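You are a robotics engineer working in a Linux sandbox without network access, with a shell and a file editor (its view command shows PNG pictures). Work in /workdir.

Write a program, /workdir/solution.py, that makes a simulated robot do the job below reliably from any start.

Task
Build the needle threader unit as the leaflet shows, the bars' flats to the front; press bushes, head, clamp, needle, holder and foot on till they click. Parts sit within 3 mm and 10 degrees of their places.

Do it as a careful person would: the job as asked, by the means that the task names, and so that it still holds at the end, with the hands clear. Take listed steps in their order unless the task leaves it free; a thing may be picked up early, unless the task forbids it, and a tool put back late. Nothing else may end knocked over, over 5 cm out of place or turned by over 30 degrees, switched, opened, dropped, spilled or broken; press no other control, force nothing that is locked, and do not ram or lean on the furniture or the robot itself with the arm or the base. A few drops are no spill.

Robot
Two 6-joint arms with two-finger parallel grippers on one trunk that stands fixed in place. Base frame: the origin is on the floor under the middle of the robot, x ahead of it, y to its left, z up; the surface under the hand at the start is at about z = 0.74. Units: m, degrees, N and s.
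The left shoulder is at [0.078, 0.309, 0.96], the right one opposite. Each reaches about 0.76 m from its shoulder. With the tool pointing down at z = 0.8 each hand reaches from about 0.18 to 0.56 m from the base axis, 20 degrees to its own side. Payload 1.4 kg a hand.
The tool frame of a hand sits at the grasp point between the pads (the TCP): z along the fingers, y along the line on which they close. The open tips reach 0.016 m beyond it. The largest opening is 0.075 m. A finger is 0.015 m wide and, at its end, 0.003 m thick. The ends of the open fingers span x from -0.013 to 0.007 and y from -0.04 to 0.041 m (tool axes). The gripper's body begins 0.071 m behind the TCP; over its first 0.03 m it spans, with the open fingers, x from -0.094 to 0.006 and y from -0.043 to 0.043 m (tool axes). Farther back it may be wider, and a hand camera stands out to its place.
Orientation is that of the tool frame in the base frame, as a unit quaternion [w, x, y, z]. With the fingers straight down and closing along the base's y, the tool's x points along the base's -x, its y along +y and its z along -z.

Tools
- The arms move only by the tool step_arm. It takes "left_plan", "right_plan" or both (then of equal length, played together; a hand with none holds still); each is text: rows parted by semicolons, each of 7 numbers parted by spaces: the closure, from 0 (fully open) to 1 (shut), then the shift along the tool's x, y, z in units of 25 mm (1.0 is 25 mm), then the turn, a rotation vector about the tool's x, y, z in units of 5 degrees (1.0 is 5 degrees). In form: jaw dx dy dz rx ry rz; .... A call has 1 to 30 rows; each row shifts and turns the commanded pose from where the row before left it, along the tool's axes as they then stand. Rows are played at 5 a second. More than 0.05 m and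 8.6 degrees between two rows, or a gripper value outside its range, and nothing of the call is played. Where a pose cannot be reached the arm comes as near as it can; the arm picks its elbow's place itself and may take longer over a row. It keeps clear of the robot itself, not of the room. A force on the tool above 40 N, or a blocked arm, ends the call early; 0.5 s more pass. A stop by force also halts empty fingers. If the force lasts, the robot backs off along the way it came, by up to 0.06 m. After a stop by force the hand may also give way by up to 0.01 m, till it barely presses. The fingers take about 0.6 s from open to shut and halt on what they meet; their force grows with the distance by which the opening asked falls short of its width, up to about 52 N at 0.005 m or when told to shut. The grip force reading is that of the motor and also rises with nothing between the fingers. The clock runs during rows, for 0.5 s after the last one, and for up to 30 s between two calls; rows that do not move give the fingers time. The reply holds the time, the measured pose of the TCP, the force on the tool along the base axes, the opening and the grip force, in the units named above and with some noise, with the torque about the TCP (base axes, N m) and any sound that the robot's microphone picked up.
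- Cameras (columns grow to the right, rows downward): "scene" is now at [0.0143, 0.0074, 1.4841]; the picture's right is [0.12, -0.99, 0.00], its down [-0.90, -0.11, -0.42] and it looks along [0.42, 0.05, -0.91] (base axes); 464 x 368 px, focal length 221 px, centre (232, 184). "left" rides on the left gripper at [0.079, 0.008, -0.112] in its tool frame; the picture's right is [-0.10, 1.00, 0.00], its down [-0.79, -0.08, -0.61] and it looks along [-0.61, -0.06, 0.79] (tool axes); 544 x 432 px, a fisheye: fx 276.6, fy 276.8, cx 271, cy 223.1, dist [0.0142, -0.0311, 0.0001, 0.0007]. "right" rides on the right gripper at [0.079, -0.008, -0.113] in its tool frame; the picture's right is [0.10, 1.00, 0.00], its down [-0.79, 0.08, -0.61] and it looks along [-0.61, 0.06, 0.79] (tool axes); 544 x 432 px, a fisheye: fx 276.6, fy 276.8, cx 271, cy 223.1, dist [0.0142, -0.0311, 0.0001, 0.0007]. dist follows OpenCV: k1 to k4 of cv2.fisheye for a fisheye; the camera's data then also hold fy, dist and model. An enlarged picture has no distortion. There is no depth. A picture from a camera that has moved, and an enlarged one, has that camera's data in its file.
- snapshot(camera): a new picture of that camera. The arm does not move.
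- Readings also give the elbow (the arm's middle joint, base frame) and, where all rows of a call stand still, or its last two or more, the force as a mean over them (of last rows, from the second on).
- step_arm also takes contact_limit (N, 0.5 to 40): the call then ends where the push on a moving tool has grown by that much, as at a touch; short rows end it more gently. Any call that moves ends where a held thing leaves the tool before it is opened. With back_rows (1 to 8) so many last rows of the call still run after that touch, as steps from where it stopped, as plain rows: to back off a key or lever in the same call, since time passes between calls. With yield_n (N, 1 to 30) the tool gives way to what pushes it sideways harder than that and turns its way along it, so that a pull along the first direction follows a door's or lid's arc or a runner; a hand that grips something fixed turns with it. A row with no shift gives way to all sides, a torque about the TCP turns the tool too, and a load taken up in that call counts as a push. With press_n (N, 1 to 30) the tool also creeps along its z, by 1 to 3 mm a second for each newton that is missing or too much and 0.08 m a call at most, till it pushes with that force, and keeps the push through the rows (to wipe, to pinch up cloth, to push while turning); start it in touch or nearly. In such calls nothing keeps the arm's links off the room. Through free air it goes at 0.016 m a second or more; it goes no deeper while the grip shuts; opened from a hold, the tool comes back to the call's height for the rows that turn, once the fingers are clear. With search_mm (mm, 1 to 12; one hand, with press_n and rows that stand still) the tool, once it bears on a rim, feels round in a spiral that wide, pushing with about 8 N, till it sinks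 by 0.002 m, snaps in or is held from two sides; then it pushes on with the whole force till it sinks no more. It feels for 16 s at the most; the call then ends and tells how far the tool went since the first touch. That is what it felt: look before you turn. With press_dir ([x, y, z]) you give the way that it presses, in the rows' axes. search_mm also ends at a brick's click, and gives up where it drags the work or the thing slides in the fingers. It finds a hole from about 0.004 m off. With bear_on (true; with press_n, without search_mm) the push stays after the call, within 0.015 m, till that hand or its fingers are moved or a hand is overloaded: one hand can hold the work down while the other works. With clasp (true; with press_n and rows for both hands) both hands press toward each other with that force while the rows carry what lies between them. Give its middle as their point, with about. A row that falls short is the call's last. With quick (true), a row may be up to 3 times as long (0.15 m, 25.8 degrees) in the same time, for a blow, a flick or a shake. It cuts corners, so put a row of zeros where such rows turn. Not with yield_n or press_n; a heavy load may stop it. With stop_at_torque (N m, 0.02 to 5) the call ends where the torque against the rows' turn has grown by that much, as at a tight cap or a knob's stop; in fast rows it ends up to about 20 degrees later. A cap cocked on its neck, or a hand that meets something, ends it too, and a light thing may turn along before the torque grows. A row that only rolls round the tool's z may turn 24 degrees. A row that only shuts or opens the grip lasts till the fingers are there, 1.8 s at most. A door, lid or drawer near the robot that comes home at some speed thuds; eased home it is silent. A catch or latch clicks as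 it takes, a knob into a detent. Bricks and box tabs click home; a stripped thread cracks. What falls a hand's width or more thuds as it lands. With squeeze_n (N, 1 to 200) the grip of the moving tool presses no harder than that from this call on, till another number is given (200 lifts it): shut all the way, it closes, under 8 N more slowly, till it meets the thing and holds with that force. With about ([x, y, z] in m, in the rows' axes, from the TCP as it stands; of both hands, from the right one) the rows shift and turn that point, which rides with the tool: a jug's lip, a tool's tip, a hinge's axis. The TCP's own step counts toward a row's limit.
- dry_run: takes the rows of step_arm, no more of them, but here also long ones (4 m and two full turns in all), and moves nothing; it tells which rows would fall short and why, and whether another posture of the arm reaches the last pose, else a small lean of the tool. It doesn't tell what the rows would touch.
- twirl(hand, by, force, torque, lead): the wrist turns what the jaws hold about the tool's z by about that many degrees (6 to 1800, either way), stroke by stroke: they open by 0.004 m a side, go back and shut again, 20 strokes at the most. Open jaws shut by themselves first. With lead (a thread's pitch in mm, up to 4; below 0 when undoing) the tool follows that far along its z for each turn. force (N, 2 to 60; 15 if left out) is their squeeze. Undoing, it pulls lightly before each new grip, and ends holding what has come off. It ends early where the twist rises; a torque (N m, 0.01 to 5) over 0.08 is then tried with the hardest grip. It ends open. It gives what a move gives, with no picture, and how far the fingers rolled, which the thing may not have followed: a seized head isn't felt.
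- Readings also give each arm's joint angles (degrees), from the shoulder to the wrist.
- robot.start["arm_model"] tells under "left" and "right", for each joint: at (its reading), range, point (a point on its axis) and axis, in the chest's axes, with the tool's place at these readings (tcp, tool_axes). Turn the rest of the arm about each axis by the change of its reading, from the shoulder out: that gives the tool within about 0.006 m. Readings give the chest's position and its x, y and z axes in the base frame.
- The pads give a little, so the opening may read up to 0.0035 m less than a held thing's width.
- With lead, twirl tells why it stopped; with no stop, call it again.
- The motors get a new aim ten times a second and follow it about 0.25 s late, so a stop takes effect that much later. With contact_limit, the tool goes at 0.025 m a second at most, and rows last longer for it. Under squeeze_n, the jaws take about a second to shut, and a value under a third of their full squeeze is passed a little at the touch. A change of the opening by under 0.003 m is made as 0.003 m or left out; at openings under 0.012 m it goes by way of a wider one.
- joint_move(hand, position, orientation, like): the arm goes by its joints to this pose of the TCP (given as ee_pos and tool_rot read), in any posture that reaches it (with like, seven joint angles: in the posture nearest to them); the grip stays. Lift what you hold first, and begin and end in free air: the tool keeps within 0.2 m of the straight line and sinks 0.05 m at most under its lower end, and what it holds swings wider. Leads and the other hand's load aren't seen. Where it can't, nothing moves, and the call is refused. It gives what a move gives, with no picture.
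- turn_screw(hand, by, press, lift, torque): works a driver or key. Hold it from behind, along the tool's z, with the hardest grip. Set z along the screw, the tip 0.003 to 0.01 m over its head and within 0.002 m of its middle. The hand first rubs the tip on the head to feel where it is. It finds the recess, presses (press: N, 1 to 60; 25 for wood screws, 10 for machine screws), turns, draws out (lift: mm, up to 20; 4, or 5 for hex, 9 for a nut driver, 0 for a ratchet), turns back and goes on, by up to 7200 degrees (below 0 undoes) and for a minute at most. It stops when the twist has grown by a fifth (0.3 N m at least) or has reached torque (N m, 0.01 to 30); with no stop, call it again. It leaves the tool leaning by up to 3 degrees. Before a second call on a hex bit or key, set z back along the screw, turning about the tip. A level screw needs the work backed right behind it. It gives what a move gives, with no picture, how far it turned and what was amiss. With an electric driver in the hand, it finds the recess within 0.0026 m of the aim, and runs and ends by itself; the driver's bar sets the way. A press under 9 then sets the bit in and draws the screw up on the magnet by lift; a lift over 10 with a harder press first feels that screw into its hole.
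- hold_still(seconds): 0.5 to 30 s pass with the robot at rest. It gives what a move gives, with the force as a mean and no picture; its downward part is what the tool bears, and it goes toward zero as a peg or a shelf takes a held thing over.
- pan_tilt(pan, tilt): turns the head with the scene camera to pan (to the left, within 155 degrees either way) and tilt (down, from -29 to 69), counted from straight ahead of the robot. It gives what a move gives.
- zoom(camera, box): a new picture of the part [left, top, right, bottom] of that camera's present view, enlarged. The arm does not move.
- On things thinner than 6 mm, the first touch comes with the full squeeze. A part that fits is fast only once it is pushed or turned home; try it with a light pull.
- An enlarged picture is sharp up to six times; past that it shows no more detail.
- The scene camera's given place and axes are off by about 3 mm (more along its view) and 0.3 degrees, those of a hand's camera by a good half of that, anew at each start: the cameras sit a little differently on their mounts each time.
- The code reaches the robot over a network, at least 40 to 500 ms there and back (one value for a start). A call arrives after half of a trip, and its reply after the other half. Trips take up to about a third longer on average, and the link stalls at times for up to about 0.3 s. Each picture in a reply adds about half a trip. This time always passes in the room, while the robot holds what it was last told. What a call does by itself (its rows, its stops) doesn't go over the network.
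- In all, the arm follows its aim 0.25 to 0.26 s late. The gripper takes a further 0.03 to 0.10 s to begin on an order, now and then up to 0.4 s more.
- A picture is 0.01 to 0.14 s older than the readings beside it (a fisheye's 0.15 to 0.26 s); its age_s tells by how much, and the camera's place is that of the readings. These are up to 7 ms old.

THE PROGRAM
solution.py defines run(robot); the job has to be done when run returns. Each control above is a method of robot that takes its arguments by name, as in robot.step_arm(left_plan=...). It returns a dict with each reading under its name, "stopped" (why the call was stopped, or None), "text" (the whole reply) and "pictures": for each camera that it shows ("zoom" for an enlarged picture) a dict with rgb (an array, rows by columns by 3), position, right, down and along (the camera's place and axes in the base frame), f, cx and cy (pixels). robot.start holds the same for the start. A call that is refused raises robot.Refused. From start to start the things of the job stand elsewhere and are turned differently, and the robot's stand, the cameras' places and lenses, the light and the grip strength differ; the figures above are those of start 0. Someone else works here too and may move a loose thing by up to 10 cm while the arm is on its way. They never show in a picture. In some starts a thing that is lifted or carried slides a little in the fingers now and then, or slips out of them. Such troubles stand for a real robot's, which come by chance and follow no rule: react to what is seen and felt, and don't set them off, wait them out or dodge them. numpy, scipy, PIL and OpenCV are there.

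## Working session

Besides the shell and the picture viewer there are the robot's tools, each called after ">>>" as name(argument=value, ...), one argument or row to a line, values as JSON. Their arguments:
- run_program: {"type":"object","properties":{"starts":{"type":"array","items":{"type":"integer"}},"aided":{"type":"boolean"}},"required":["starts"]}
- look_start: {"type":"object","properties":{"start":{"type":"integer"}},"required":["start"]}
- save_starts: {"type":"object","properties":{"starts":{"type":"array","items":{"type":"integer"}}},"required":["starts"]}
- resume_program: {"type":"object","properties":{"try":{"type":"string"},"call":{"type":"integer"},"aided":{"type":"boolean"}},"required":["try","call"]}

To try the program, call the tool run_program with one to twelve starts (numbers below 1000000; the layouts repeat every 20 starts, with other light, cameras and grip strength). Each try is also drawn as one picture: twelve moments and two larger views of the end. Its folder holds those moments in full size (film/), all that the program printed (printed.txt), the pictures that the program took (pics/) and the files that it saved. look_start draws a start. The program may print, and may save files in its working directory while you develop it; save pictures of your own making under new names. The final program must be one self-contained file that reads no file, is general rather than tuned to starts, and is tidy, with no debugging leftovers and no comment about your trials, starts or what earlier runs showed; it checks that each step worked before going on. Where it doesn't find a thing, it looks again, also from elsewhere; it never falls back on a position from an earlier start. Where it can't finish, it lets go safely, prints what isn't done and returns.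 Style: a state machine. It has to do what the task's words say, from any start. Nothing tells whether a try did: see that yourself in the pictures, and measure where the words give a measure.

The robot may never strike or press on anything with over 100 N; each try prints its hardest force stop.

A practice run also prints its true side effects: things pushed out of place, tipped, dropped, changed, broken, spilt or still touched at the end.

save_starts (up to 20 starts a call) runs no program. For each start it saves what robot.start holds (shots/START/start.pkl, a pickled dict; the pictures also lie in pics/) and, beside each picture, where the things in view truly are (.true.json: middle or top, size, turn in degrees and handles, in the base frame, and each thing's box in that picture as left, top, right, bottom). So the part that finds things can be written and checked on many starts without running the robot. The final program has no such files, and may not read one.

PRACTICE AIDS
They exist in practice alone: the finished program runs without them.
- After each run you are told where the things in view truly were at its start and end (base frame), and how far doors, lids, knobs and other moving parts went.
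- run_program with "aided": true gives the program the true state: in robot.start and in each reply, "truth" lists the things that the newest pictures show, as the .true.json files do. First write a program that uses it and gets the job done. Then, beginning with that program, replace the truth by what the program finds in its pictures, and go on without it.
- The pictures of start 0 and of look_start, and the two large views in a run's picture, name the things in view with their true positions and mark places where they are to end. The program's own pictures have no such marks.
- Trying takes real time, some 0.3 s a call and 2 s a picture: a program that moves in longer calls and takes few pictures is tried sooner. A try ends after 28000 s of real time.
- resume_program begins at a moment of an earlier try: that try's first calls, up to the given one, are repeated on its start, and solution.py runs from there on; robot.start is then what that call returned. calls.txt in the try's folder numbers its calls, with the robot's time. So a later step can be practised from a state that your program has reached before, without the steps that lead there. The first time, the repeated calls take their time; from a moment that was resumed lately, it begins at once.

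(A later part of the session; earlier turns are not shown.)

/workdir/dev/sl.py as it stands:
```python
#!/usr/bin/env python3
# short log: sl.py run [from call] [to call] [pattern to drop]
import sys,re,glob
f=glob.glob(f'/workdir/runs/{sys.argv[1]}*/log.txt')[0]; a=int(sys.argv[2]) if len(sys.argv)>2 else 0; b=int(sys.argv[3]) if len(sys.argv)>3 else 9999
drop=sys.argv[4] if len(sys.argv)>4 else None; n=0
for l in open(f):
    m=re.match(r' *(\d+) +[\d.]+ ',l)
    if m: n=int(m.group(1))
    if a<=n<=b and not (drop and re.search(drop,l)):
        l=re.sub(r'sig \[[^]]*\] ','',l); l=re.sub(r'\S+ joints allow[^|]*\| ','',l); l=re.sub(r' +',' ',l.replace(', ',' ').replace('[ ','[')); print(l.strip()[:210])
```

```bash
cd /workdir; python3 dev/sl.py 054_start528 578 684 'real|alt|fit |true' | cut -c1-150 | awk 'NR<=120'
```

```text
578 1237.5 slide 21 miss [-0.76 0.18 -1.82 0.09 0.33 0.06] F [0.4 0.4 -0.3] gap 7.6
578 1237.5 CARRY head gap 7.6 off [-51.49 118.77 -103.97] tilt [-0.53 -0.18] yaw -0.1
581 1243.2 ALIGN head gap 7.6 off [-2.05 0.43 25.14] tilt [-0.15 -0.05] yaw 1.4 hold [-0.05 1. 0.09 1.12 0.06 1.7 ]
582 1248.2 slide 11 miss [-2.01 -0.5 -2.26 0.09 0.58 -0.08] F [-2.8 1. -0.3] gap 7.6
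583 1249.7 nudge [0. 0.37 0. -0. 0.27 -1.31] [0.05 0.23 0.03 -0.06 0.46 -1.27]
584 1251.2 nudge [0. 0.19 0. 0. 0. -0.2 ] [-0.25 0.38 0.02 0.04 -0.01 -0.55]
585 1252.7 nudge [0. -0.29 0. 0. -0.68 0.26] [-0.07 -0.41 0.54 -0.08 -0.69 -0. ]
586 1254.2 nudge [0. -0.12 0. 0. 0. 1.5 ] [0.08 -0. -0.04 -0. -0. 1.31]
587 1255.7 nudge [0. -0.14 0. 0. 0.13 0.76] [0.06 -0.16 -0.06 0.12 0.18 0.83]
587 1255.7 settle [-2.3 -0.4 -3.3 0.1 0.6 -0.1] 5 -> [0. -0.5 -0.2 -0.2 0.3 0.2]
589 1258.4 nudge [0. 0.42 -0.41 0. 0.54 0. ] [-0.06 0.22 -0.49 -0.23 0.53 0. ]
590 1259.9 nudge [0. 0.2 0. -0. -0.21 -1.13] [0.17 0.36 0.03 0.01 -0.31 -0.75]
591 1261.5 nudge [0. -0. 0. 0. 0.55 -0.2 ] [-0.14 0.05 -0.06 0.07 0.52 -0.58]
592 1263.0 nudge [0. -0.13 0. 0. -0.32 0.27] [0.16 -0.16 0.07 -0.06 -0.55 0.79]
593 1264.5 nudge [0. 0. -0. 0. 0.62 -0.29] [0.09 0.03 -0.03 0.02 0.53 -0.03]
594 1265.9 nudge [0. 0. -0. 0. 0.4 -0.23] [0.02 0.03 -0.04 0.05 0.39 -0.34]
594 1265.9 settle [0.4 -2.1 -0.6 -0.3 0.2 0.4] 6 -> [-0.2 -0.3 -0.7 0.7 -0.8 -0.1]
596 1268.6 nudge [0. 0. 0. 0. -0.78 -0.3 ] [0.05 -0.06 0.11 -0.16 -0.67 -0.4 ]
596 1268.6 settle [1. 2.2 -1. 1. -1. -0.4] 1 -> [-0.2 0.3 -0.1 0.5 -1. -0.9]
598 1271.3 nudge [0. 0. 0. 0. 0. 0.43] [-0.03 -0.02 0.03 -0.02 -0.04 0.62]
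598 1271.3 settle [0.3 0.1 -0.1 0.3 -1.1 -0.8] 1 -> [-0.1 0.2 -0. 0.2 -0.7 -0.4]
598 1271.3 ENGAGE head gap 7.6 off [0.04 -1.56 13.01] tilt [0.66 0.24] yaw 0.4
599 1273.0 push depth 8.5 xy [-0.1 -0.3] tilt [1.2 0.1] M [0.03 0.02 0. ] F [-0.9 0.7 2.8]
600 1274.7 push depth 8.6 xy [0.2 -0.5] tilt [1.2 0.3] M [0.02 0.02 0.03] F [-0.4 -0.3 2.4]
601 1276.4 push depth 8.5 xy [-0. -1.7] tilt [1.1 0.3] M [0.05 0.03 -0.02] F [-2.8 0.6 3.6]
602 1279.9 wiggle 0.5 depth 8.5 -> 8.5 [-0.09 -0.54 -0.06] F [-1.4 1.5 4.7]
603 1283.4 wiggle 1.2 depth 8.5 -> 8.6 [-0.19 -1.03 0.11] F [-4.7 1.4 3.8]
604 1286.9 wiggle 2 depth 8.6 -> 8.7 [0.11 0.07 0.1 ] F [-3.6 1.3 2.3]
604 1286.9 BACK_OFF head gap 7.6 off [-0.95 -5.4 8.51] tilt [1.4 0.94] yaw 0.0
604 1286.9 LIFT head gap 7.6 off [-0.95 -5.4 8.51] tilt [1.4 0.94] yaw 0.0 hold [-0.16 1.99 0.2 1.2 0.41 2.05]
605 1289.8 slide 15 miss [-0.79 -0.87 1.32 -0.1 -0.01 -0.13] F [-0.8 0.1 -1.7] gap 7.6
605 1289.8 CARRY head gap 7.6 off [-0.15 -4.5 22.17] tilt [1.41 0.84] yaw 0.2
608 1291.9 ALIGN head gap 7.6 off [-0.34 -0.54 21.28] tilt [0.21 0.14] yaw 0.4 hold [-0.14 1.99 0.32 1.09 0.4 2.6 ]
609 1296.4 slide 7 miss [-1.06 -0.95 -0.09 0.03 0.22 -0.04] F [-1.1 0.7 0.4] gap 7.6
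610 1297.8 nudge [0. 0.17 0. 0. 0.37 -0.35] [-0.08 0.21 0.01 -0.02 0.3 -0.51]
610 1297.8 settle [-1.2 -0.9 -1.1 0. 0.2 -0. ] 1 -> [0.3 0.3 0.3 0.2 -0.4 -0.2]
612 1300.6 nudge [0. 0. 0. 0. -0.14 0. ] [-0.03 -0.05 0.1 -0.16 -0.5 -0.04]
613 1302.1 nudge [0. 0. 0. 0. 0.17 -0.32] [0.04 0.01 -0.03 0.08 0.26 -0.63]
613 1302.1 settle [0.2 0.4 0. 0.2 -0.6 -0.2] 2 -> [0.3 -0.1 0.4 0. -0.9 -0.7]
613 1302.1 ENGAGE head gap 7.6 off [0.05 -1.16 12.61] tilt [0.9 0.05] yaw 0.7
614 1303.8 push depth 8.7 xy [0.1 0.2] tilt [1.4 0.1] M [0. 0. 0.01] F [-1.3 0.7 3.2]
615 1305.5 push depth 8.7 xy [0.2 -0.4] tilt [1.3 0.1] M [0.02 0.05 0.01] F [0.2 0.1 1.7]
616 1307.2 push depth 8.5 xy [0.4 -0.6] tilt [1.2 0.1] M [0.03 0.03 0.01] F [-1.2 0.8 2.6]
617 1310.7 wiggle 0.5 depth 8.5 -> 8.5 [0.32 -0.85 -0.05] F [-2.7 2.2 3.1]
618 1314.2 wiggle 1.2 depth 8.5 -> 8.4 [-0.57 -1.41 -0.13] F [-4.8 3.3 3.8]
619 1317.7 wiggle 2 depth 8.4 -> 8.4 [0.05 -0.03 -0.01] F [-5.1 1.9 2.8]
619 1317.7 BACK_OFF head gap 7.6 off [-0. -4.08 8.38] tilt [1.38 0.72] yaw 0.4
619 1317.7 LIFT head gap 7.6 off [-0. -4.08 8.38] tilt [1.38 0.72] yaw 0.4 hold [-0.13 2. 0.27 1.12 0.49 2.59]
620 1320.5 slide 15 miss [-1.06 -0.23 -4.15 0.28 0.56 -0.16] F [2. -0.1 0.4] gap 7.6
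620 1320.5 CARRY head gap 7.6 off [1.24 -3.94 27.68] tilt [0.82 1. ] yaw 0.5
623 1322.7 ALIGN head gap 7.6 off [0.24 -0.71 22.72] tilt [-0.23 0.2 ] yaw 0.4 hold [-0.13 2.01 0.29 0.98 0.42 2.99]
624 1327.1 slide 9 miss [-0.89 0.22 1.22 -0.13 0.04 -0.14] F [1.3 0.5 0.8] gap 7.6
625 1328.6 nudge [0. 0. 0. 0. 0. -0.96] [0.02 -0.04 0.02 0.01 0.05 -1.08]
625 1328.6 settle [-1. 0.2 0.2 -0.1 0. -0.1] 1 -> [0. 0.1 -0.1 -0.1 -0.7 -0.9]
627 1331.2 nudge [0. 0. 0. 0. 0. 0.7] [0.01 -0.01 0.01 -0.08 -0.08 0.47]
627 1331.2 settle [0.7 -0. 0.1 -0. -0.9 -0.8] 1 -> [-0.2 -0.2 0. -0.1 -0.5 -0.5]
627 1331.2 ENGAGE head gap 7.6 off [0.69 -0.98 12.93] tilt [0.51 -0.06] yaw 0.5
628 1333.0 push depth 8.4 xy [1. -0.6] tilt [1. -0.1] M [0.01 -0.03 0.01] F [-5.9 1.4 1.5]
629 1334.6 push depth 8.5 xy [0.7 -1. ] tilt [1. -0.] M [0.04 -0.02 0.01] F [-0.5 0.4 4. ]
630 1336.3 push depth 8.5 xy [0.6 -1.4] tilt [0.9 -0. ] M [0.02 0.01 -0.02] F [0.5 1.1 5.3]
631 1339.8 wiggle 0.5 depth 8.5 -> 8.5 [0.23 0.57 0.03] F [-1.4 1.3 3.3]
632 1343.2 wiggle 1.2 depth 8.5 -> 8.3 [0.06 -2.46 -0.28] F [-4.7 1. 3.7]
633 1346.8 wiggle 2 depth 8.3 -> 8.7 [1.66 0.17 0.32] F [-1.4 1. 3.9]
633 1346.8 BACK_OFF head gap 7.6 off [2.44 -4.96 8.51] tilt [0.76 0.94] yaw 0.1
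633 1346.8 LIFT head gap 7.6 off [2.44 -4.96 8.51] tilt [0.76 0.94] yaw 0.1 hold [-0.21 1.39 0.1 0.97 0.53 2.88]
634 1349.6 slide 15 miss [0.07 0.99 -0.22 0.05 0.32 0.08] F [1.5 -1.3 1. ] gap 7.6
634 1349.6 CARRY head gap 7.6 off [2.46 -5.96 23.73] tilt [0.45 0.99] yaw 0.1
637 1351.8 ALIGN head gap 7.6 off [-1.8 -0.22 20.99] tilt [0.36 0.05] yaw 0.4 hold [-0.17 1.43 0.17 0.68 0.59 3.22]
638 1356.2 slide 8 miss [-0.12 -1.35 2.08 -0. -0.13 -0.13] F [2.7 -0.7 1.2] gap 7.6
639 1357.8 nudge [0. -0. 0. 0. 0.44 0.56] [-0.01 -0.01 0.22 -0.08 0.38 0.62]
640 1359.3 nudge [0. -0.13 0. 0. 0.12 0.48] [-0.06 -0.2 -0.02 -0.01 0.2 0.38]
641 1360.7 nudge [0. 0. 0. 0. -0.24 0. ] [-0.04 -0.05 0.03 0. -0.32 0.01]
641 1360.7 settle [-0.2 -1.3 1.1 -0. -0.1 -0.1] 3 -> [0.2 0.1 -0.3 0.3 0.6 0.8]
643 1363.4 nudge [0. 0. 0. 0. -0.31 0. ] [0.05 0.09 -0.11 -0.01 -0.29 0.07]
644 1364.9 nudge [0. 0. 0. 0. 0. -0.65] [-0.01 -0.03 0.05 0.01 -0.02 -0.72]
644 1364.9 settle [0.6 0.8 -0.5 0.3 0.6 0.6] 2 -> [0.2 -0.2 0.1 0. 0.2 -0. ]
646 1367.6 nudge [0. -0. 0. 0. -0.11 0.55] [0.16 -0.01 0.07 -0.09 -0.23 0.71]
647 1369.1 nudge [0. 0. 0. 0. 0.52 -0.12] [-0.05 -0.01 -0.01 -0.01 0.62 -0.12]
648 1370.6 nudge [0. 0. 0. 0. -0.18 -0.11] [-0.03 -0.01 0.04 -0.06 -0.2 -0.22]
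648 1370.6 settle [0.8 0.2 -0.1 -0.1 0.2 0.1] 3 -> [0.2 0.2 -0.2 0.1 0.5 0.4]
648 1370.6 ENGAGE head gap 7.6 off [0.36 -1.48 13.2 ] tilt [-0.49 0.14] yaw -0.4
649 1372.2 push depth 10.1 xy [-1.1 -0.2] tilt [-0.1 -0. ] M [-0.02 0.01 -0.02] F [0.2 0.4 1.3]
650 1373.9 push depth 8.5 xy [-1.2 0.1] tilt [0.1 -0.1] M [0.04 -0.02 0.02] F [-0.6 0.5 2.2]
651 1375.6 push depth 8.4 xy [-0.6 0.1] tilt [0.1 0. ] M [0.05 0. -0.04] F [-1.5 -0.2 3. ]
652 1379.1 wiggle 0.5 depth 8.4 -> 8.3 [-0.63 -2.12 -0.19] F [-0.5 1.5 3.7]
653 1382.6 wiggle 1.2 depth 8.3 -> 8.3 [0.34 -0.05 0.03] F [0.7 1.1 5.1]
654 1386.1 wiggle 2 depth 8.3 -> 8.2 [-0.34 -0.74 -0.15] F [-0.9 1.9 4.4]
654 1386.1 BACK_OFF head gap 7.6 off [-1.28 -3.93 8.22] tilt [0.25 0.74] yaw -0.7
654 1386.1 LIFT head gap 7.6 off [-1.28 -3.93 8.22] tilt [0.25 0.74] yaw -0.7 hold [-0.18 1.46 0.17 0.82 0.49 3.31]
655 1389.0 slide 15 miss [-0.74 -0.99 5.33 -0.01 -0.11 -0.22] F [-0.8 0.4 -1. ] gap 7.6
655 1389.0 CARRY head gap 7.6 off [-0.54 -2.94 18.17] tilt [0.35 0.73] yaw -0.5
658 1391.2 ALIGN head gap 7.6 off [-0.41 -2.57 25.07] tilt [-0.2 0.38] yaw 0.3 hold [-0.15 1.43 0.17 0.74 0.57 3.58]
659 1395.8 slide 11 miss [0.85 2.03 0.82 0.04 0.06 0.12] F [3. 0.7 0.9] gap 7.6
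660 1397.3 nudge [0. -0.11 0. 0. -0.74 -0.68] [0.15 -0.03 0.25 -0.01 -0.49 -0.44]
661 1398.8 nudge [0. -0.13 0. 0. 0.19 0.74] [0.08 0.01 -0.02 -0.02 0.03 0.89]
662 1400.2 nudge [0. -0.09 -0. 0. 0.38 -0.18] [0.01 -0.07 0.06 -0.01 0.58 -0.11]
662 1400.2 settle [0.8 2.1 -0.2 0. 0.1 0.1] 3 -> [0.4 0.2 0.4 0.1 0.1 0.2]
664 1403.0 nudge [0. 0. -0. 0. -0.49 0.2 ] [-0.05 0.01 -0.03 0.01 -0.32 0.39]
665 1404.5 nudge [0. -0.1 0. 0. -0.36 -0.28] [-0.11 -0.04 0.02 -0.01 -0.54 -0.44]
666 1406.0 nudge [0. -0.12 -0. 0. -0.18 0.06] [-0.03 0. -0.07 0.03 -0.19 0.24]
666 1406.0 settle [1.2 1.3 -0. -0.1 0.1 0.3] 3 -> [0. 0.3 0.8 -0.9 0.6 0.3]
668 1408.6 nudge [0. -0. 0. 0. 0.39 0.13] [0.11 0.03 0.01 -0.07 0.59 0.23]
669 1410.1 nudge [0. 0. 0. 0. 0.13 -0.3 ] [-0.1 0.01 -0.01 -0.01 0.18 -0.54]
670 1411.6 nudge [0. 0. 0. 0. -0.29 0.09] [0.04 -0.05 0. 0.03 -0.3 0.12]
670 1411.6 settle [-0.5 -1.1 0.9 -0.9 0.7 0.1] 3 -> [0. -0.3 0.1 -0.5 0.4 0.1]
672 1414.3 nudge [0. -0. 0. 0. -0.13 0.17] [-0. -0.01 0.03 -0.11 -0.26 0.25]
673 1415.8 nudge [0. 0. 0. 0. 0. -0.51] [0.02 -0. -0. 0. 0.02 -0.63]
673 1415.8 settle [0.5 0.3 -0. -0.7 0.4 0. ] 2 -> [0.1 -0.2 0.2 -0.9 0.3 -0.3]
673 1415.8 ENGAGE head gap 7.6 off [0.34 -0.84 12.74] tilt [-0.29 -0.91] yaw 0.3
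674 1417.5 push depth 10.0 xy [0.3 -0.1] tilt [-0.1 -1. ] M [0.04 0.03 -0.01] F [-0.9 0. 1.6]
675 1419.1 push depth 8.4 xy [-0.5 -0.4] tilt [0.2 -1.1] M [0.02 0.05 0.02] F [-0.9 2.5 2.8]
676 1420.8 push depth 7.0 xy [-0.1 0.1] tilt [0.3 -1.2] M [0. 0.03 -0.02] F [-3. 1.1 2.1]
677 1424.4 wiggle 0.5 depth 7.0 -> 6.8 [0.6 0.35 -0.19] F [-2. 1.2 2.4]
678 1427.8 wiggle 1.2 depth 6.8 -> 6.5 [0.03 -0.37 -0.33] F [-1.4 1.8 2.5]
679 1431.3 wiggle 2 depth 6.5 -> 6.1 [-0.03 -0.4 -0.43] F [-3.4 2.9 3.4]
679 1431.3 PRESS head gap 7.6 off [0.42 -1.12 6.12] tilt [0.3 -0.95] yaw 0.3
680 1433.2 !! step_arm None heard: snap
680 1433.2 push depth -1.8 xy [-1.1 1.8] tilt [0.6 -1.7] M [-0.13 0.01 -0.03] F [-0.8 -1.5 10.5]
681 1435.2 push depth -0.6 xy [-0.4 0.6] tilt [0.4 -1.3] M [-0.01 0.01 0. ] F [3.3 -0.5 1. ]
681 1435.2 RELEASE head gap 7.6 off [-0.47 -0.12 -0.61] tilt [0.42 -1.26] yaw 0.3
```

```bash
cd /workdir; cat src/s5*
```

```text
# ---------------------------------------------------------------- the hands

OPENING = 75.0
STIFFNESS = np.array([80, 80, 80, 10, 10, 10]) * 1000.0         # N mm per radian
SCATTER = np.array([0.08, 0.13, 0.13, 0.14, 0.1, 0.08]) * DEG   # how much the step that follows a tug varies
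BACKLASH = np.array([0.1, 0, 0, 0, 0.06, 0.03]) * DEG
FLEX = 0.04                         # the share of a motor's pull that shows in its reading alone
TIP = np.array([6.2, 0, 15.5])      # the fingers' leading corner
TIP_MARGIN = 1.65                   # how far short of a surface that corner is at a touch

# How far a sliding joint trails its aim, and the tug of one row that just breaks it loose; each way.
LAG = np.array([[0.48, 1.45, 0.85, 1.15, 1.25, 0.8], [0.48, 1.85, 1.35, 1.2, 1.25, 0.9]]) * DEG
TUG = np.array([[0.7, 1.8, 1.55, 1.75, 1.5, 1.15], [0.7, 2.3, 1.7, 1.8, 1.5, 1.1]]) * DEG

# Sections through a finger: their z, the x of its back and its front, the y of its inner and its outer face.
FINGER_SECTIONS = ((15.5, -3.6, 6.2, 0, 3), (4.4, -15, 6.3, 0, 4.9), (-11.7, -32, 6.3, 0.4, 7.7),
                   (-52, -75, 7, 2.7, 23.8), (-68, -88, 7, 2.7, 24))


def drag(q):
    """How the joints' friction compares with the usual: the shoulder's grows with its load."""
    return 1 + np.eye(6)[1] * 0.75 * (np.sin(q[1]) - 0.45)


def finger_shape(sign):
    rings = [[(x, sign * y, z) for x, y in ((back, inner), (front, inner), (front, outer), (back, outer))]
             for z, back, front, inner, outer in FINGER_SECTIONS]
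    return Shape(Solid(rings[:3]), Solid(rings[2:]))


def palm_shape(side):
    """The gripper's body, the wrist and the camera on its stalk."""
    return Shape(box(-96, 8, -46, 46, -105, -69), box(-83, 0, -39, 39, -215, -105),
                 box(62, 96, 7 * side - 16, 7 * side + 16, -134, -100), beam(-10, 7 * side, -170, 79, 7 * side, -122, 20, 20))


class ArmErrors:
    """A Kalman filter for how the hand's true pose differs from the one that the motors report.

    Its state: joint offsets, joint sag, a twist of the tool, a shift of the base, and a
    remainder that fades as the hand moves on.
    """

    REMAINDER = spread(1.2, 0.3)

    def __init__(self, side):
        self.side, self.state, self.last = side, np.zeros(30), None
        self.cov = block_diag(np.eye(6) * (1.5 * DEG) ** 2, np.eye(6) * (0.7 * DEG) ** 2, spread(6, 3), spread(4, 0.3), self.REMAINDER)

    def fade(self, T):
        step = np.full(6, np.inf) if self.last is None else step_between(self.last, T)
        return np.exp(-np.linalg.norm(step[:3]) / 400 - np.linalg.norm(step[3:]) / 1.5)

    def true_pose(self, q):
        offsets, sag, twist, base, remainder = self.state.reshape(5, 6)
        bent = forward(self.side, q + offsets + sag * jacobian(self.side, q)[2] / 400)
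        return stepped(stepped(np.eye(4), base) @ bent, twist + remainder * self.fade(forward(self.side, q)))

    def joints_for(self, T):
        """The readings at which the hand truly has this pose, or None beyond its reach."""
        read = T
        for _ in range(3):
            q = joints(self.side, read)
            if q is None:
                return None
            read = read @ inverse(self.true_pose(q)) @ T
        return joints(self.side, read)

    def doubt(self):
        """Allows for a knock: the board may have slid, or the arm have shifted in its play."""
        self.cov[18:, 18:] += block_diag(spread([8, 8, 0.5], [0.05, 0.05, 1]), spread(3, 0.7))

    def predict(self, q):
        """Carries the filter to these readings; gives the covariance of the hand's pose."""
        T, J = forward(self.side, q), jacobian(self.side, q)
        fade, self.last = self.fade(T), T
        scale = np.r_[np.ones(24), np.full(6, fade)]
        self.state, self.cov = self.state * scale, self.cov * np.outer(scale, scale)
        back = block_diag(T[:3, :3].T, T[:3, :3].T)
        play = back @ J * (0.6 * BACKLASH + 0.025 * DEG)
        self.cov[24:, 24:] += (1 - fade ** 2) * self.REMAINDER + spread(0.15, 0.05) + play @ play.T
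        base = np.block([[np.eye(3), np.cross(np.eye(3), T[:3, 3]).T], [np.zeros((3, 3)), np.eye(3)]])
        self.rates = np.c_[back @ J, back @ J * J[2] / 400, np.eye(6), back @ base, np.eye(6)]
        return self.rates @ self.cov @ self.rates.T

    def correct(self, q, seen, cov):
        """Takes in the pose and covariance that a fit made of the predicted ones."""
        before = self.rates @ self.cov @ self.rates.T
        gain = self.cov @ self.rates.T @ np.linalg.inv(before)
        for _ in range(3):
            self.state = self.state + gain @ step_between(self.true_pose(q), seen)
        self.cov = self.cov - gain @ (before - cov) @ gain.T


class Interrupted(Exception):
    """A call to the robot ended before its last row."""


class Hand:
    """One arm, steered in joint angles, with its gripper and camera."""

    def __init__(self, robot, name):
        self.robot, self.name, self.side = robot, name, 1 if name == 'left' else -1
        self.errors = ArmErrors(self.side)
        self.tool = Body(name, np.eye(4), None, palm_shape(self.side))
        self.fingers = [Body('finger', np.eye(4), self.tool, finger_shape(sign)) for sign in (1, -1)]
        self.screens = self.fingers + [Body('palm', np.eye(4), self.tool, Shape(box(-100, 12, -52, 52, -105, -66)))]
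        self.rest = joints(self.side, pose((250, 520 * self.side, 1000), tool_axes(45 * self.side, 10)))
        self.lag, self.tug = LAG.copy(), TUG.copy()
        self.closure, self.aim = 0.0, None
        self.clicks = 0     # push fits heard going home, less those heard coming out
        self.take(robot.start)
        self.mount = inverse(forward(self.side, self.q)) @ camera_pose(robot.start['pictures'][name])
        self.camera = Body('camera', self.mount, self.tool)
        self.lens = View(robot.start['pictures'][name], self.camera)

    # readings

    def take(self, reply):
        """Takes in a reply; the joint angles are coarse, so the tool's position refines them."""
        self.posture = reply[self.name + '_joint angles']
        mirror = np.array([1, 0, 0, 0, 1, 1]) * (self.side > 0)
        angles = (np.delete(self.posture, 2) * (1 - 2 * mirror) + 180 * mirror * np.eye(6)[4]) * DEG
        J, miss = jacobian(self.side, angles)[:3], np.array(reply[self.name + '_ee_pos']) * 1000 - forward(self.side, angles)[:3, 3]
        self.locate(angles + J.T @ np.linalg.solve(J @ J.T + np.eye(3) * 150 ** 2, miss))
        self.gap = reply[self.name + '_finger_gap'] * 1000
        sounds = ''.join(re.findall('heard:.*', reply.get('text', '')))
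        self.clicks += len(re.findall('click|snap', sounds)) - sounds.count('pop')
        self.fingers[0].local, self.fingers[1].local = pose((0, self.gap / 2, 0)), pose((0, -self.gap / 2, 0))

    def locate(self, reading):
        """Takes in the angles that the motors report; with no aim known, the aim is taken to be there."""
        self.aim = reading if self.aim is None else self.aim
        pull = self.aim - reading
        self.q = reading - FLEX * pull - BACKLASH * np.clip(pull / (0.35 * LAG[0]), -1, 1)
        self.tool.local = self.errors.true_pose(self.q)
        self.misread = inverse(self.tool.local) @ forward(self.side, reading)

    def margin(self, T):
        """How far, in degrees, the joints stay from their stops when the hand has this pose."""
        return joint_margin(joints(self.side, T @ self.misread))

    def view(self, box=None):
        """A new picture, whole or enlarged."""
        if box is None:
            picture = self.robot.snapshot(camera=self.name)['pictures'][self.name]
        else:
            picture = self.robot.zoom(camera=self.name, box=box)['pictures']['zoom']
        self.locate(joints(self.side, camera_pose(picture) @ inverse(self.mount)))
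        return View(picture, self.camera)

    def calibrate(self):
        """Finds how the camera sits on its mount from the outlines of the fingers."""
        self.camera.cov = spread([1.5, 1.5, 3], 0.17)
        for gap in (45, 14):
            self.open_to(gap)
            self.wait(0.5)
            fit = Fit([self.view([172, 160, 372, 360])], self.fingers, self.fingers, [self.camera])
            fit.solve()
            self.camera.cov = fit.cov + spread(0.1, 0.01)

    def lengthen(self, drop):
        """Takes the fingertips to be so much lower than thought, by being farther from the camera along its line of sight."""
        sight = TIP - self.camera.local[:3, 3]
        shift = sight * drop / -(self.tool.local[2, :3] @ sight)
        self.camera.local, self.tool.local = pose(-shift) @ self.camera.local, self.tool.local @ pose(shift)
        self.errors.state[12:15] += shift

    # calls

    def send(self, steps, **options):
        rows = np.c_[np.full(len(steps), self.closure), steps / np.repeat([25, 5 * DEG], 3)]
        plan = '; '.join(' '.join(f'{value:.5f}' for value in row) for row in rows)
        return self.robot.step_arm(**{self.name + '_plan': plan}, **options)

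    def play(self, aims, **options):
        """Sends one row for each of the joint aims."""
        rows = []
        for aim in aims:
            aim = np.clip(aim, JOINT_RANGE[:, 0] + DEG, JOINT_RANGE[:, 1] - DEG)
            step = step_between(forward(self.side, self.aim), forward(self.side, aim))
            count = int(max(np.linalg.norm(step[:3]) / 40, np.linalg.norm(step[3:]) / (6.5 * DEG))) + 1
            poses = [forward(self.side, q) for q in np.linspace(self.aim, aim, count + 1)]
            rows += [step_between(*pair) for pair in zip(poses, poses[1:])]
            self.aim = aim
        astray = False
        for first in range(0, len(rows), 30):
            reply = self.send(rows[first:first + 30], **options)
            self.aim = None if reply['stopped'] else self.aim
            self.take(reply)
            if reply['stopped']:
                self.wait(0.5)
                self.steady()
                raise Interrupted(reply['stopped'])
            astray |= 'out of reach' in reply['text']
        if astray:
            self.steady()

    def wait(self, seconds):
        self.take(self.robot.hold_still(seconds=seconds))

    def jump(self, q):
        """Goes to these joint angles by the robot's own path, which also settles where its aim is."""
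        T = forward(self.side, q)
        x, y, z, w = Rotation.from_matrix(T[:3, :3]).as_quat()
        reply = self.robot.joint_move(hand=self.name, position=list(T[:3, 3] / 1000), orientation=[w, x, y, z],
                                      like=list(self.posture))
        self.aim = q
        self.take(reply)

    def steady(self, retries=2):
        """Makes the robot aim at where the hand is. It refuses that right next to its own body; then the hand rises a little."""
        try:
            self.jump(self.q)
        except self.robot.Refused:
            if not retries:
                raise
            self.aim = None
            self.take(self.send([np.r_[20 * self.tool.local[2, :3], 0, 0, 0]]))
            self.steady(retries - 1)

    def open_to(self, gap):
        self.closure = float(np.clip(1 - gap / OPENING, 0, 1))
        self.play([self.aim] * 3)

    def grip(self, force):
        self.closure = 1.0
        self.play([self.aim] * 7, squeeze_n=force)

    # motions

    def lead(self, change, q):
        """How far ahead the joints must aim to make this change."""
        return np.where(change > 0, *self.lag) * drag(q) * np.clip(change / (0.3 * DEG), -1, 1)

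    def leg(self, start, end, pace):
        """Aims that ease the joints from start to end, at about pace mm a row."""
        step = step_between(forward(self.side, start), forward(self.side, end))
        count = int(max(np.linalg.norm(step[:3]), 250 * np.abs(end - start).max()) / pace) + 2
        shares = np.linspace(0, 1, count + 1)
        lead = self.lead(end - start, end)
        eased = [start + lead + (end - start) * (s + s * s * (3 - 2 * s)) / 2 for s in shares[1:]]
        return [start + 0.8 * self.lead(end - start, start), *eased, end + lead]

    def learn(self, change, end):
        """Corrects the lags by how far short of its end a free motion stopped."""
        for row, sign in enumerate((1, -1)):
            short = sign * (end - self.q) * (sign * change > 0.4 * DEG)
            self.lag[row] = np.clip(self.lag[row] + 0.45 * short, 0.4 * LAG[row], 1.8 * LAG[row])

    def travel(self, path, pace=20):
        """Follows the path and comes to rest at its end."""
        starts = [self.q] + path[:-1]
        aims = [aim for start, end in zip(starts, path) for aim in self.leg(start, end, pace)]
        self.play(aims + [aims[-1], path[-1] + 0.3 * (aims[-1] - path[-1])])
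        self.learn(path[-1] - starts[-1], path[-1])

    def slide(self, goal, pace=5, free=True):
        """Goes to the goal in a straight line."""
        start = self.tool.local
        step = step_between(start, goal)
        count = int(max(np.linalg.norm(step[:3]), 200 * np.linalg.norm(step[3:])) / pace) + 2
        path = [self.errors.joints_for(stepped(start, step * share)) for share in np.linspace(0, 1, count + 1)]
        if any(q is None for q in path):
            raise Interrupted('out of reach')
        leads = self.lead(np.diff(path, axis=0) * count, path[-1])
        aims = [path[0] + 0.8 * leads[0], *(path[1:] + leads)]
        self.play(aims + [aims[-1], aims[-1], path[-1] + 0.3 * leads[-1]])
        if free:
            if np.linalg.norm((goal - self.tool.local)[:3, 3]) > 15:
                raise Interrupted('the hand has stopped short')
            self.learn(path[-1] - path[0], path[-1])

    def miss(self, goal, point):
        """What the hand lacks of the goal at a point (tool axes), and how each joint moves it there."""
        T, J = self.tool.local, jacobian(self.side, self.q)
        J[:3] += np.cross(J[3:].T, T[:3, :3] @ point).T
        return np.r_[carry(goal, point) - carry(T, point), T[:3, :3] @ step_between(T, goal)[3:]], J

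    def jerk(self, change):
        """The offsets of the aims, for one row, that shift the joints by this little."""
        return np.sign(change) * np.where(change > 0, *self.tug) * drag(self.q) + change / 0.85

    def nudge(self, change):
        """Shifts the joints a little by a short tug, and learns from the outcome how hard to tug."""
        base, balance = self.q, np.subtract(*(self.lag - LAG)) / 2
        self.play([base + balance + self.jerk(change)] + [base + balance + change] * 2)
        if np.abs(self.q - base - change).max() > 2.5 * DEG:
            return self.steady()
        short = (change - self.q + base) * np.sign(change)
        more = np.where(short > 0.75 * np.abs(change), 0.3 * DEG + 0.5 * short, 0.6 * short)
        self.tug = np.clip(self.tug + np.array([change > 0, change < 0]) * more, 0.5 * TUG, 2.6 * TUG)

    def settle(self, goal, point, slack, twist=2.5):
        """Nudges a point of the hand to where the goal has it; gives how far it was off, counted in slacks.

        The columns of slack span the error that may stay; twist is the turn about the vertical that may stay, in degrees.
        """
        scale = block_diag(np.linalg.inv(slack), np.diag(1 / (np.array([1.4, 1.4, twist]) * DEG)))
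        first = np.linalg.norm(scale @ self.miss(goal, point)[0])
        for attempt in range(14):
            wanted, rates = (scale @ term for term in self.miss(goal, point))
            choices = []
            for subset in range(1, 64):
                used = rates * (subset >> np.arange(6) & 1)
                change = np.linalg.lstsq(used, wanted, rcond=None)[0]
                noise = np.linalg.norm(used, axis=0) * (SCATTER + 0.1 * np.abs(change))
                choices.append((np.sum((used @ change - wanted) ** 2) + 0.5 * noise @ noise, change * (np.abs(change) > 0.05 * DEG)))
            left, change = min(choices, key=lambda choice: choice[0])
            if wanted @ wanted < max(1 + attempt / 10, left + 0.2) or not change.any():
                break
            self.nudge(change * min(0.9, 1.5 * DEG / np.abs(change).max()))
        return first

    def wiggle(self, radius):
        """Stirs the fingertips round a small square with the wrist, while the aims' push goes on."""
        base = self.aim
        steps = [self.jerk(np.eye(6)[joint] * sign * radius / lever) for sign in (1, -1, 0.3) for joint, lever in ((3, 240), (4, 180))]
        self.play([aim for step in steps for aim in (base + step, base)] + [base])

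    def pushing(self, point, force):
        """The offsets of the joints' aims that make a point of the hand push straight down."""
        return -force * self.miss(self.tool.local, point)[1][2] / STIFFNESS
```

```bash
cd /workdir; cat src/s4*
```

```text
# ---------------------------------------------------------------- pictures and edge fitting

def camera_pose(picture):
    axes = np.column_stack([picture['right'], picture['down'], picture['along']])
    return pose(np.array(picture['position']) * 1000, Rotation.from_matrix(axes).as_matrix())


class View:
    """One picture, tied to the body of the camera that took it."""

    BINS = 12

    def __init__(self, picture, camera, offset=None):
        self.camera, self.offset = camera, np.eye(4) if offset is None else offset
        self.rgb = np.asarray(picture['rgb'])
        self.image = self.rgb.astype(np.float32)
        self.size = np.array(self.rgb.shape[1::-1])
        self.focal = np.array([picture['f'], picture.get('fy', picture['f'])])
        self.centre = np.array([picture['cx'], picture['cy']])
        self.dist = picture.get('dist')
        self.spacing = 3.0 if self.focal[0] < 400 else 6.0
        self.maps = {}

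    def world(self):
        return self.camera.world() @ self.offset

    def project(self, points):
        local = carry(inverse(self.world()), points)
        if self.dist is None:
            return self.centre + self.focal * local[..., :2] / np.maximum(local[..., 2:], 1e-3)
        off_axis = np.linalg.norm(local[..., :2], axis=-1, keepdims=True) + 1e-9
        angle = np.minimum(np.arctan2(off_axis, local[..., 2:]), 1.35)
        bent = angle * np.polyval(np.r_[self.dist[::-1], 1], angle ** 2)
        return self.centre + self.focal * local[..., :2] * bent / off_axis

    def rays(self, pixels):
        plane = (np.asarray(pixels, float) - self.centre) / self.focal
        if self.dist is not None:
            plane = cv2.fisheye.undistortPoints(plane.reshape(-1, 1, 2), np.eye(3), np.array(self.dist)).reshape(plane.shape)
        return unit(np.concatenate([plane, np.ones_like(plane[..., :1])], axis=-1)) @ self.world()[:3, :3].T

    def on_level(self, pixels, height):
        eye, rays = self.world()[:3, 3], self.rays(pixels)
        return eye + rays * (height - eye[2]) / np.minimum(rays[..., 2:], -1e-3)

    def contains(self, pixels, margin=4):
        inside = np.all((pixels > margin) & (pixels < self.size - margin), axis=-1)
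        if self.dist is not None:
            inside &= np.linalg.norm((pixels - self.centre) / self.focal, axis=-1) < 1.0
        return inside

    def takes_in(self, body):
        """Whether some of the body may be in the picture."""
        points = carry(body.world(), body.shape.dots[::5])
        return np.any(self.contains(self.project(points), -60) & ((points - self.world()[:3, 3]) @ self.world()[:3, 2] > 0))

    def box_round(self, places, width, shape=1.0):
        """A box for an enlargement: at least so wide, round the places, and shape times as high as wide."""
        pixels = np.clip(self.project(np.reshape(places, (-1, 3))), 0, self.size)
        size = min(max(width, np.ptp(pixels, axis=0).max() + 0.6 * width), self.size.min()) * np.array([1, shape])
        corner = np.clip((pixels.min(0) + pixels.max(0) - size) / 2, 0, self.size - size).astype(int)
        return [int(v) for v in (*corner, *(corner + size))]

    def cover(self, bodies, rim=0):
        """A mask of the pixels that the bodies cover, widened by a rim."""
        mask = np.zeros(self.rgb.shape[:2], np.uint8)
        for body in bodies:
            for solid in body.shape.solids:
                pixels = self.project(carry(body.world(), solid.points)).clip(-3000, 3000)
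                cv2.fillConvexPoly(mask, cv2.convexHull(pixels.astype(np.int32)), 1)
        return cv2.dilate(mask, np.ones((rim + 1, rim + 1)))

    def outline(self, body):
        """Evenly spaced points on those edges of the body that face the camera."""
        shape, T = body.shape, body.world()
        eye = carry(inverse(T), self.world()[:3, 3])
        start, span = shape.edges[:, :3], shape.edges[:, 3:6]
        sight = eye - start
        first, second = (np.einsum('ij,ij->i', sight, shape.edges[:, k:k + 3]) > 0 for k in (6, 9))
        which = np.flatnonzero((first != second) | (first & shape.crease) | (shape.edges[:, 13] != 0))
        ends = self.project(carry(T, np.stack([start[which], start[which] + span[which]])))
        lengths = np.linalg.norm(ends[1] - ends[0], axis=1) * self.contains(ends, -30).all(0)
        total = np.cumsum(lengths)
        marks = np.arange(self.spacing / 2, lengths.sum(), self.spacing)
        index = np.searchsorted(total, marks)
        fraction, which = 1 - (total[index] - marks) / lengths[index], which[index]
        points = start[which] + span[which] * fraction[:, None]
        points += unit(np.cross(span[which], sight[which])) * shape.edges[which, 13:]
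        rim = first[which] != second[which]
        return dict(points=carry(T, points), along=unit(span[which]) @ T[:3, :3].T, sunk=shape.edges[which, 12],
                    weight=body.weight * np.where(rim, 1.0, 0.6), piece=which, fraction=fraction)

    def samples(self, bodies, obstacles):
        """The visible edge points of the bodies; 'owner' tells whose each is."""
        parts = [self.outline(body) for body in bodies]
        found = {key: np.concatenate([p[key] for p in parts]) for key in parts[0]}
        found['owner'] = np.repeat(np.arange(len(bodies)), [len(p['sunk']) for p in parts])
        keep = self.contains(self.project(found['points']))
        origins = found['points'] + found['sunk'][:, None] * UP
        for other in obstacles:
            back = inverse(other.world())
            keep[keep] = ~other.shape.hides(carry(back, origins[keep]), carry(back, self.world()[:3, 3]))
        return {key: value[keep] for key, value in found.items()}

    def linearise(self, points, along, riders, free):
        """Pixels of the points, their edge normals, and how the pixels follow steps of the free bodies."""
        pixels = self.project(points)
        rate = np.stack([self.project(points + 0.01 * e) - pixels for e in np.eye(3)], axis=2) / 0.01
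        tangent = unit(np.einsum('nij,nj->ni', rate, along))
        columns = []
        for body, rides in zip(free, riders):
            T = body.world()
            sign = rides.astype(float) - self.camera.rides_on(body)
            spin = np.cross((points - T[:3, 3])[:, None], rate)
            columns.append(np.concatenate([rate @ T[:3, :3], spin @ T[:3, :3]], axis=2) * sign[:, None, None])
        return pixels, np.c_[-tangent[:, 1], tangent[:, 0]], np.concatenate(columns or [rate[..., :0]], axis=2)

    def edges_across(self, pixels, normals, reach):
        """Offsets and strengths (0 to 1) of the picture's edges along the normals through the pixels."""
        offsets = np.arange(-reach - 2, reach + 3, dtype=np.float32)
        tangents = np.c_[normals[:, 1], -normals[:, 0]]
        lines = []
        for side in np.array([-0.4, 0, 0.4]) * self.spacing:
            grid = ((pixels + side * tangents - 0.5)[:, None] + normals[:, None] * offsets[:, None]).astype(np.float32)
            lines.append(cv2.remap(self.image, grid, None, cv2.INTER_CUBIC, borderMode=cv2.BORDER_REPLICATE))
        mean = sum(lines) / 3
        across = np.linalg.norm(mean[:, 2:] - mean[:, :-2], axis=2) / 2
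        lengthwise = np.linalg.norm(lines[2] - lines[0], axis=2)[:, 2:-2] / (0.8 * self.spacing)
        before, middle, after = across[:, :-2], across[:, 1:-1], across[:, 2:]
        peak = (middle > before) & (middle >= after)
        shift = 0.5 * (before - after) / np.minimum(before - 2 * middle + after, -1e-6)
        clear = np.maximum(middle - 1.5 * lengthwise, 0) ** 2 * 121 / (mean[:, 2:-2].mean(2).clip(0) + 12)
        return offsets[2:-2] + np.clip(shift, -0.5, 0.5), peak * clear / (clear + 60)

    @staticmethod
    def bins(normals):
        return np.round(np.arctan2(normals[:, 1], normals[:, 0]) / np.pi * View.BINS).astype(int) % View.BINS

    def closeness(self, width):
        """For each direction, a map of how near an edge of that direction is, less what chance gives."""
        if 'edges' not in self.maps:
            dx, dy = (cv2.Scharr(22 * np.sqrt(self.image + 12), cv2.CV_32F, *order) / 32 for order in ((1, 0), (0, 1)))
            strongest = np.argmax(dx * dx + dy * dy, axis=2)[..., None]
            dx, dy = (np.take_along_axis(d, strongest, 2)[..., 0] for d in (dx, dy))
            found = cv2.Canny((dx * 16).astype(np.int16), (dy * 16).astype(np.int16), 60, 100, L2gradient=True) > 0
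            angle = np.arctan2(dy, dx) / np.pi * self.BINS
            masks = (found & (np.abs((angle - k + self.BINS / 2) % self.BINS - self.BINS / 2) < 1) for k in range(self.BINS))
            self.maps['edges'] = [cv2.distanceTransform((~mask).astype(np.uint8), cv2.DIST_L2, 3).clip(0, 999).astype(np.float16)
                                  for mask in masks]
        if self.maps.get('width') != width:
            near = (np.maximum(1 - d.astype(np.float32) / float(2 * width), 0) for d in self.maps['edges'])
            window = (int(10 * width) | 1,) * 2
            self.maps.update(width=width, closeness=np.array([(n - 0.7 * cv2.blur(n, window)).astype(np.float16) for n in near]))
        return self.maps['closeness']


class Fit:
    """Moves the free bodies, within their covariances, till the model's edges lie on the pictures' edges."""

    def __init__(self, views, bodies, obstacles, free):
        self.views, self.bodies, self.obstacles, self.free = views, bodies, obstacles, free
        self.priors = [body.local for body in free]
        self.resample()

    def resample(self):
        self.sets = []
        for view in self.views:
            found = view.samples(self.bodies, self.obstacles)
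            frames = np.array([inverse(body.world()) for body in self.bodies])[found['owner']]
            found['points'] = np.einsum('nij,nj->ni', frames[:, :3, :3], found['points']) + frames[:, :3, 3]
            found['along'] = np.einsum('nij,nj->ni', frames[:, :3, :3], found['along'])
            found['weight'] /= np.sqrt(1 + np.bincount(found['owner'])[found['owner']] / 60)
            if len(found['owner']):
                self.sets.append((view, found))

    def linearise(self, view, found):
        frames = np.array([body.world() for body in self.bodies])[found['owner']]
        points = np.einsum('nij,nj->ni', frames[:, :3, :3], found['points']) + frames[:, :3, 3]
        along = np.einsum('nij,nj->ni', frames[:, :3, :3], found['along'])
        riders = [np.array([body.rides_on(f) for body in self.bodies])[found['owner']] for f in self.free]
        return view.linearise(points, along, riders, self.free)

    def prior(self):
        """The free bodies' offsets from their priors, and the inverse of their joint covariance."""
        information = np.zeros((6 * len(self.free),) * 2)
        for k, body in enumerate(self.free):
            information[6 * k:6 * k + 6, 6 * k:6 * k + 6] = np.linalg.inv(body.cov)
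        return np.concatenate([step_between(p, body.local) for p, body in zip(self.priors, self.free)]), information

    def move(self, step):
        for k, body in enumerate(self.free):
            body.local = stepped(body.local, step[6 * k:6 * k + 6])

    def solve(self, loose=()):
        """Searches as widely as the covariances call for, then refines; the loose bodies are freed for that last part."""
        cov = block_diag(*(body.cov for body in self.free))
        blur = max([0] + [np.sqrt(np.percentile(np.einsum('nij,jk,nik->n', rates, cov, rates), 80))
                          for rates in (self.linearise(view, found)[2] for view, found in self.sets)])
        if blur > 2:
            self.search([width for width in (24, 12, 6) if width < 0.9 * blur] + [3])
        self.free, self.priors = self.free + list(loose), self.priors + [body.local for body in loose]
        self.refine([4, 3, 2, 1.5, 1, 1] if loose else [3, 2, 1.5, 1, 1])

    def search(self, widths, count=1500):
        """A coarse-to-fine random search of the whole prior, for poses that are many pixels off."""
        random = np.random.default_rng(0)
        offset, information = self.prior()
        terms, stiffness = [], 0
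        for view, found in self.sets:
            pixels, normals, rates = self.linearise(view, found)
            pick = random.permutation(len(pixels))[:400]
            bins = View.bins(normals[pick])
            terms.append((view, pixels[pick].astype(np.float32), rates[pick].astype(np.float32), bins, found['weight'][pick]))
            across = np.einsum('ni,nij->nj', normals, rates)
            stiffness = stiffness + across.T @ across / len(across) / len(self.sets)
        if not terms:
            return
        steps = random.multivariate_normal(-offset, np.linalg.inv(information), 2 * count)
        for width in np.repeat(widths, 2):
            score = -0.25 * np.einsum('ni,ij,nj->n', steps + offset, information, steps + offset)
            for view, pixels, rates, bins, weight in terms:
                u, v = (np.clip(pixels[:, k] + steps.astype(np.float32) @ rates[:, k].T, 0, view.size[k] - 1).astype(int)
                        for k in (0, 1))
                score += view.closeness(width)[bins, v, u] @ weight * 100 / (weight.sum() + 30)
            best = steps[np.argsort(-score)[:count // 25]]
            jitter = np.linalg.inv(4 * information + 8 * stiffness / width ** 2)
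            steps = np.r_[best, np.repeat(best, 24, axis=0) + random.multivariate_normal(0 * offset, jitter, 24 * len(best))]
        self.move(steps[0])
        self.resample()

    def refine(self, widths):
        """Gauss-Newton with soft matches that narrow from width to width."""
        for width in widths:
            offset, information = self.prior()
            terms = []
            for view, found in self.sets:
                pixels, normals, rates = self.linearise(view, found)
                terms.append((np.einsum('ni,nij->nj', normals, rates), found['weight'],
                              *view.edges_across(pixels, normals, int(3 * width + 1))))
            step, total = 0 * offset, information
            for _ in range(4):
                total, pull = information.copy(), -information @ offset
                for rates, weight, places, strengths in terms:
                    match = strengths * np.exp(-0.5 * ((places - (rates @ step)[:, None]) / width) ** 2)
                    match *= (weight / (match.sum(1) + 0.15) / max(width, 1.0) ** 2)[:, None]
                    total += (rates.T * match.sum(1)) @ rates
                    pull += rates.T @ (match * places).sum(1)
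                step = np.linalg.solve(total, pull)
            self.move(step)
        self.cov = np.linalg.inv(total)

    def support(self, bodies, step=None):
        """The share of those bodies' visible edges that the pictures show, beyond chance, and their number.

        With a step of the free bodies, only the edges count that it would shift.
        """
        hits, chance, count = 0.0, 0.0, 0
        for view, found in self.sets:
            pixels, normals, rates = self.linearise(view, found)
            mine = np.array([body in bodies for body in self.bodies])[found['owner']]
            if step is not None:
                mine &= np.abs(np.einsum('ij,ij->i', normals, rates @ step)) > 2
            if mine.any():
                places, strengths = view.edges_across(pixels[mine], normals[mine], 12)
                hits += np.minimum((strengths * (np.abs(places) < 1.25)).sum(1), 1).sum()
                chance += strengths.sum() / 10
                count += mine.sum()
        return (hits - chance) / max(count - chance, 1), count
```

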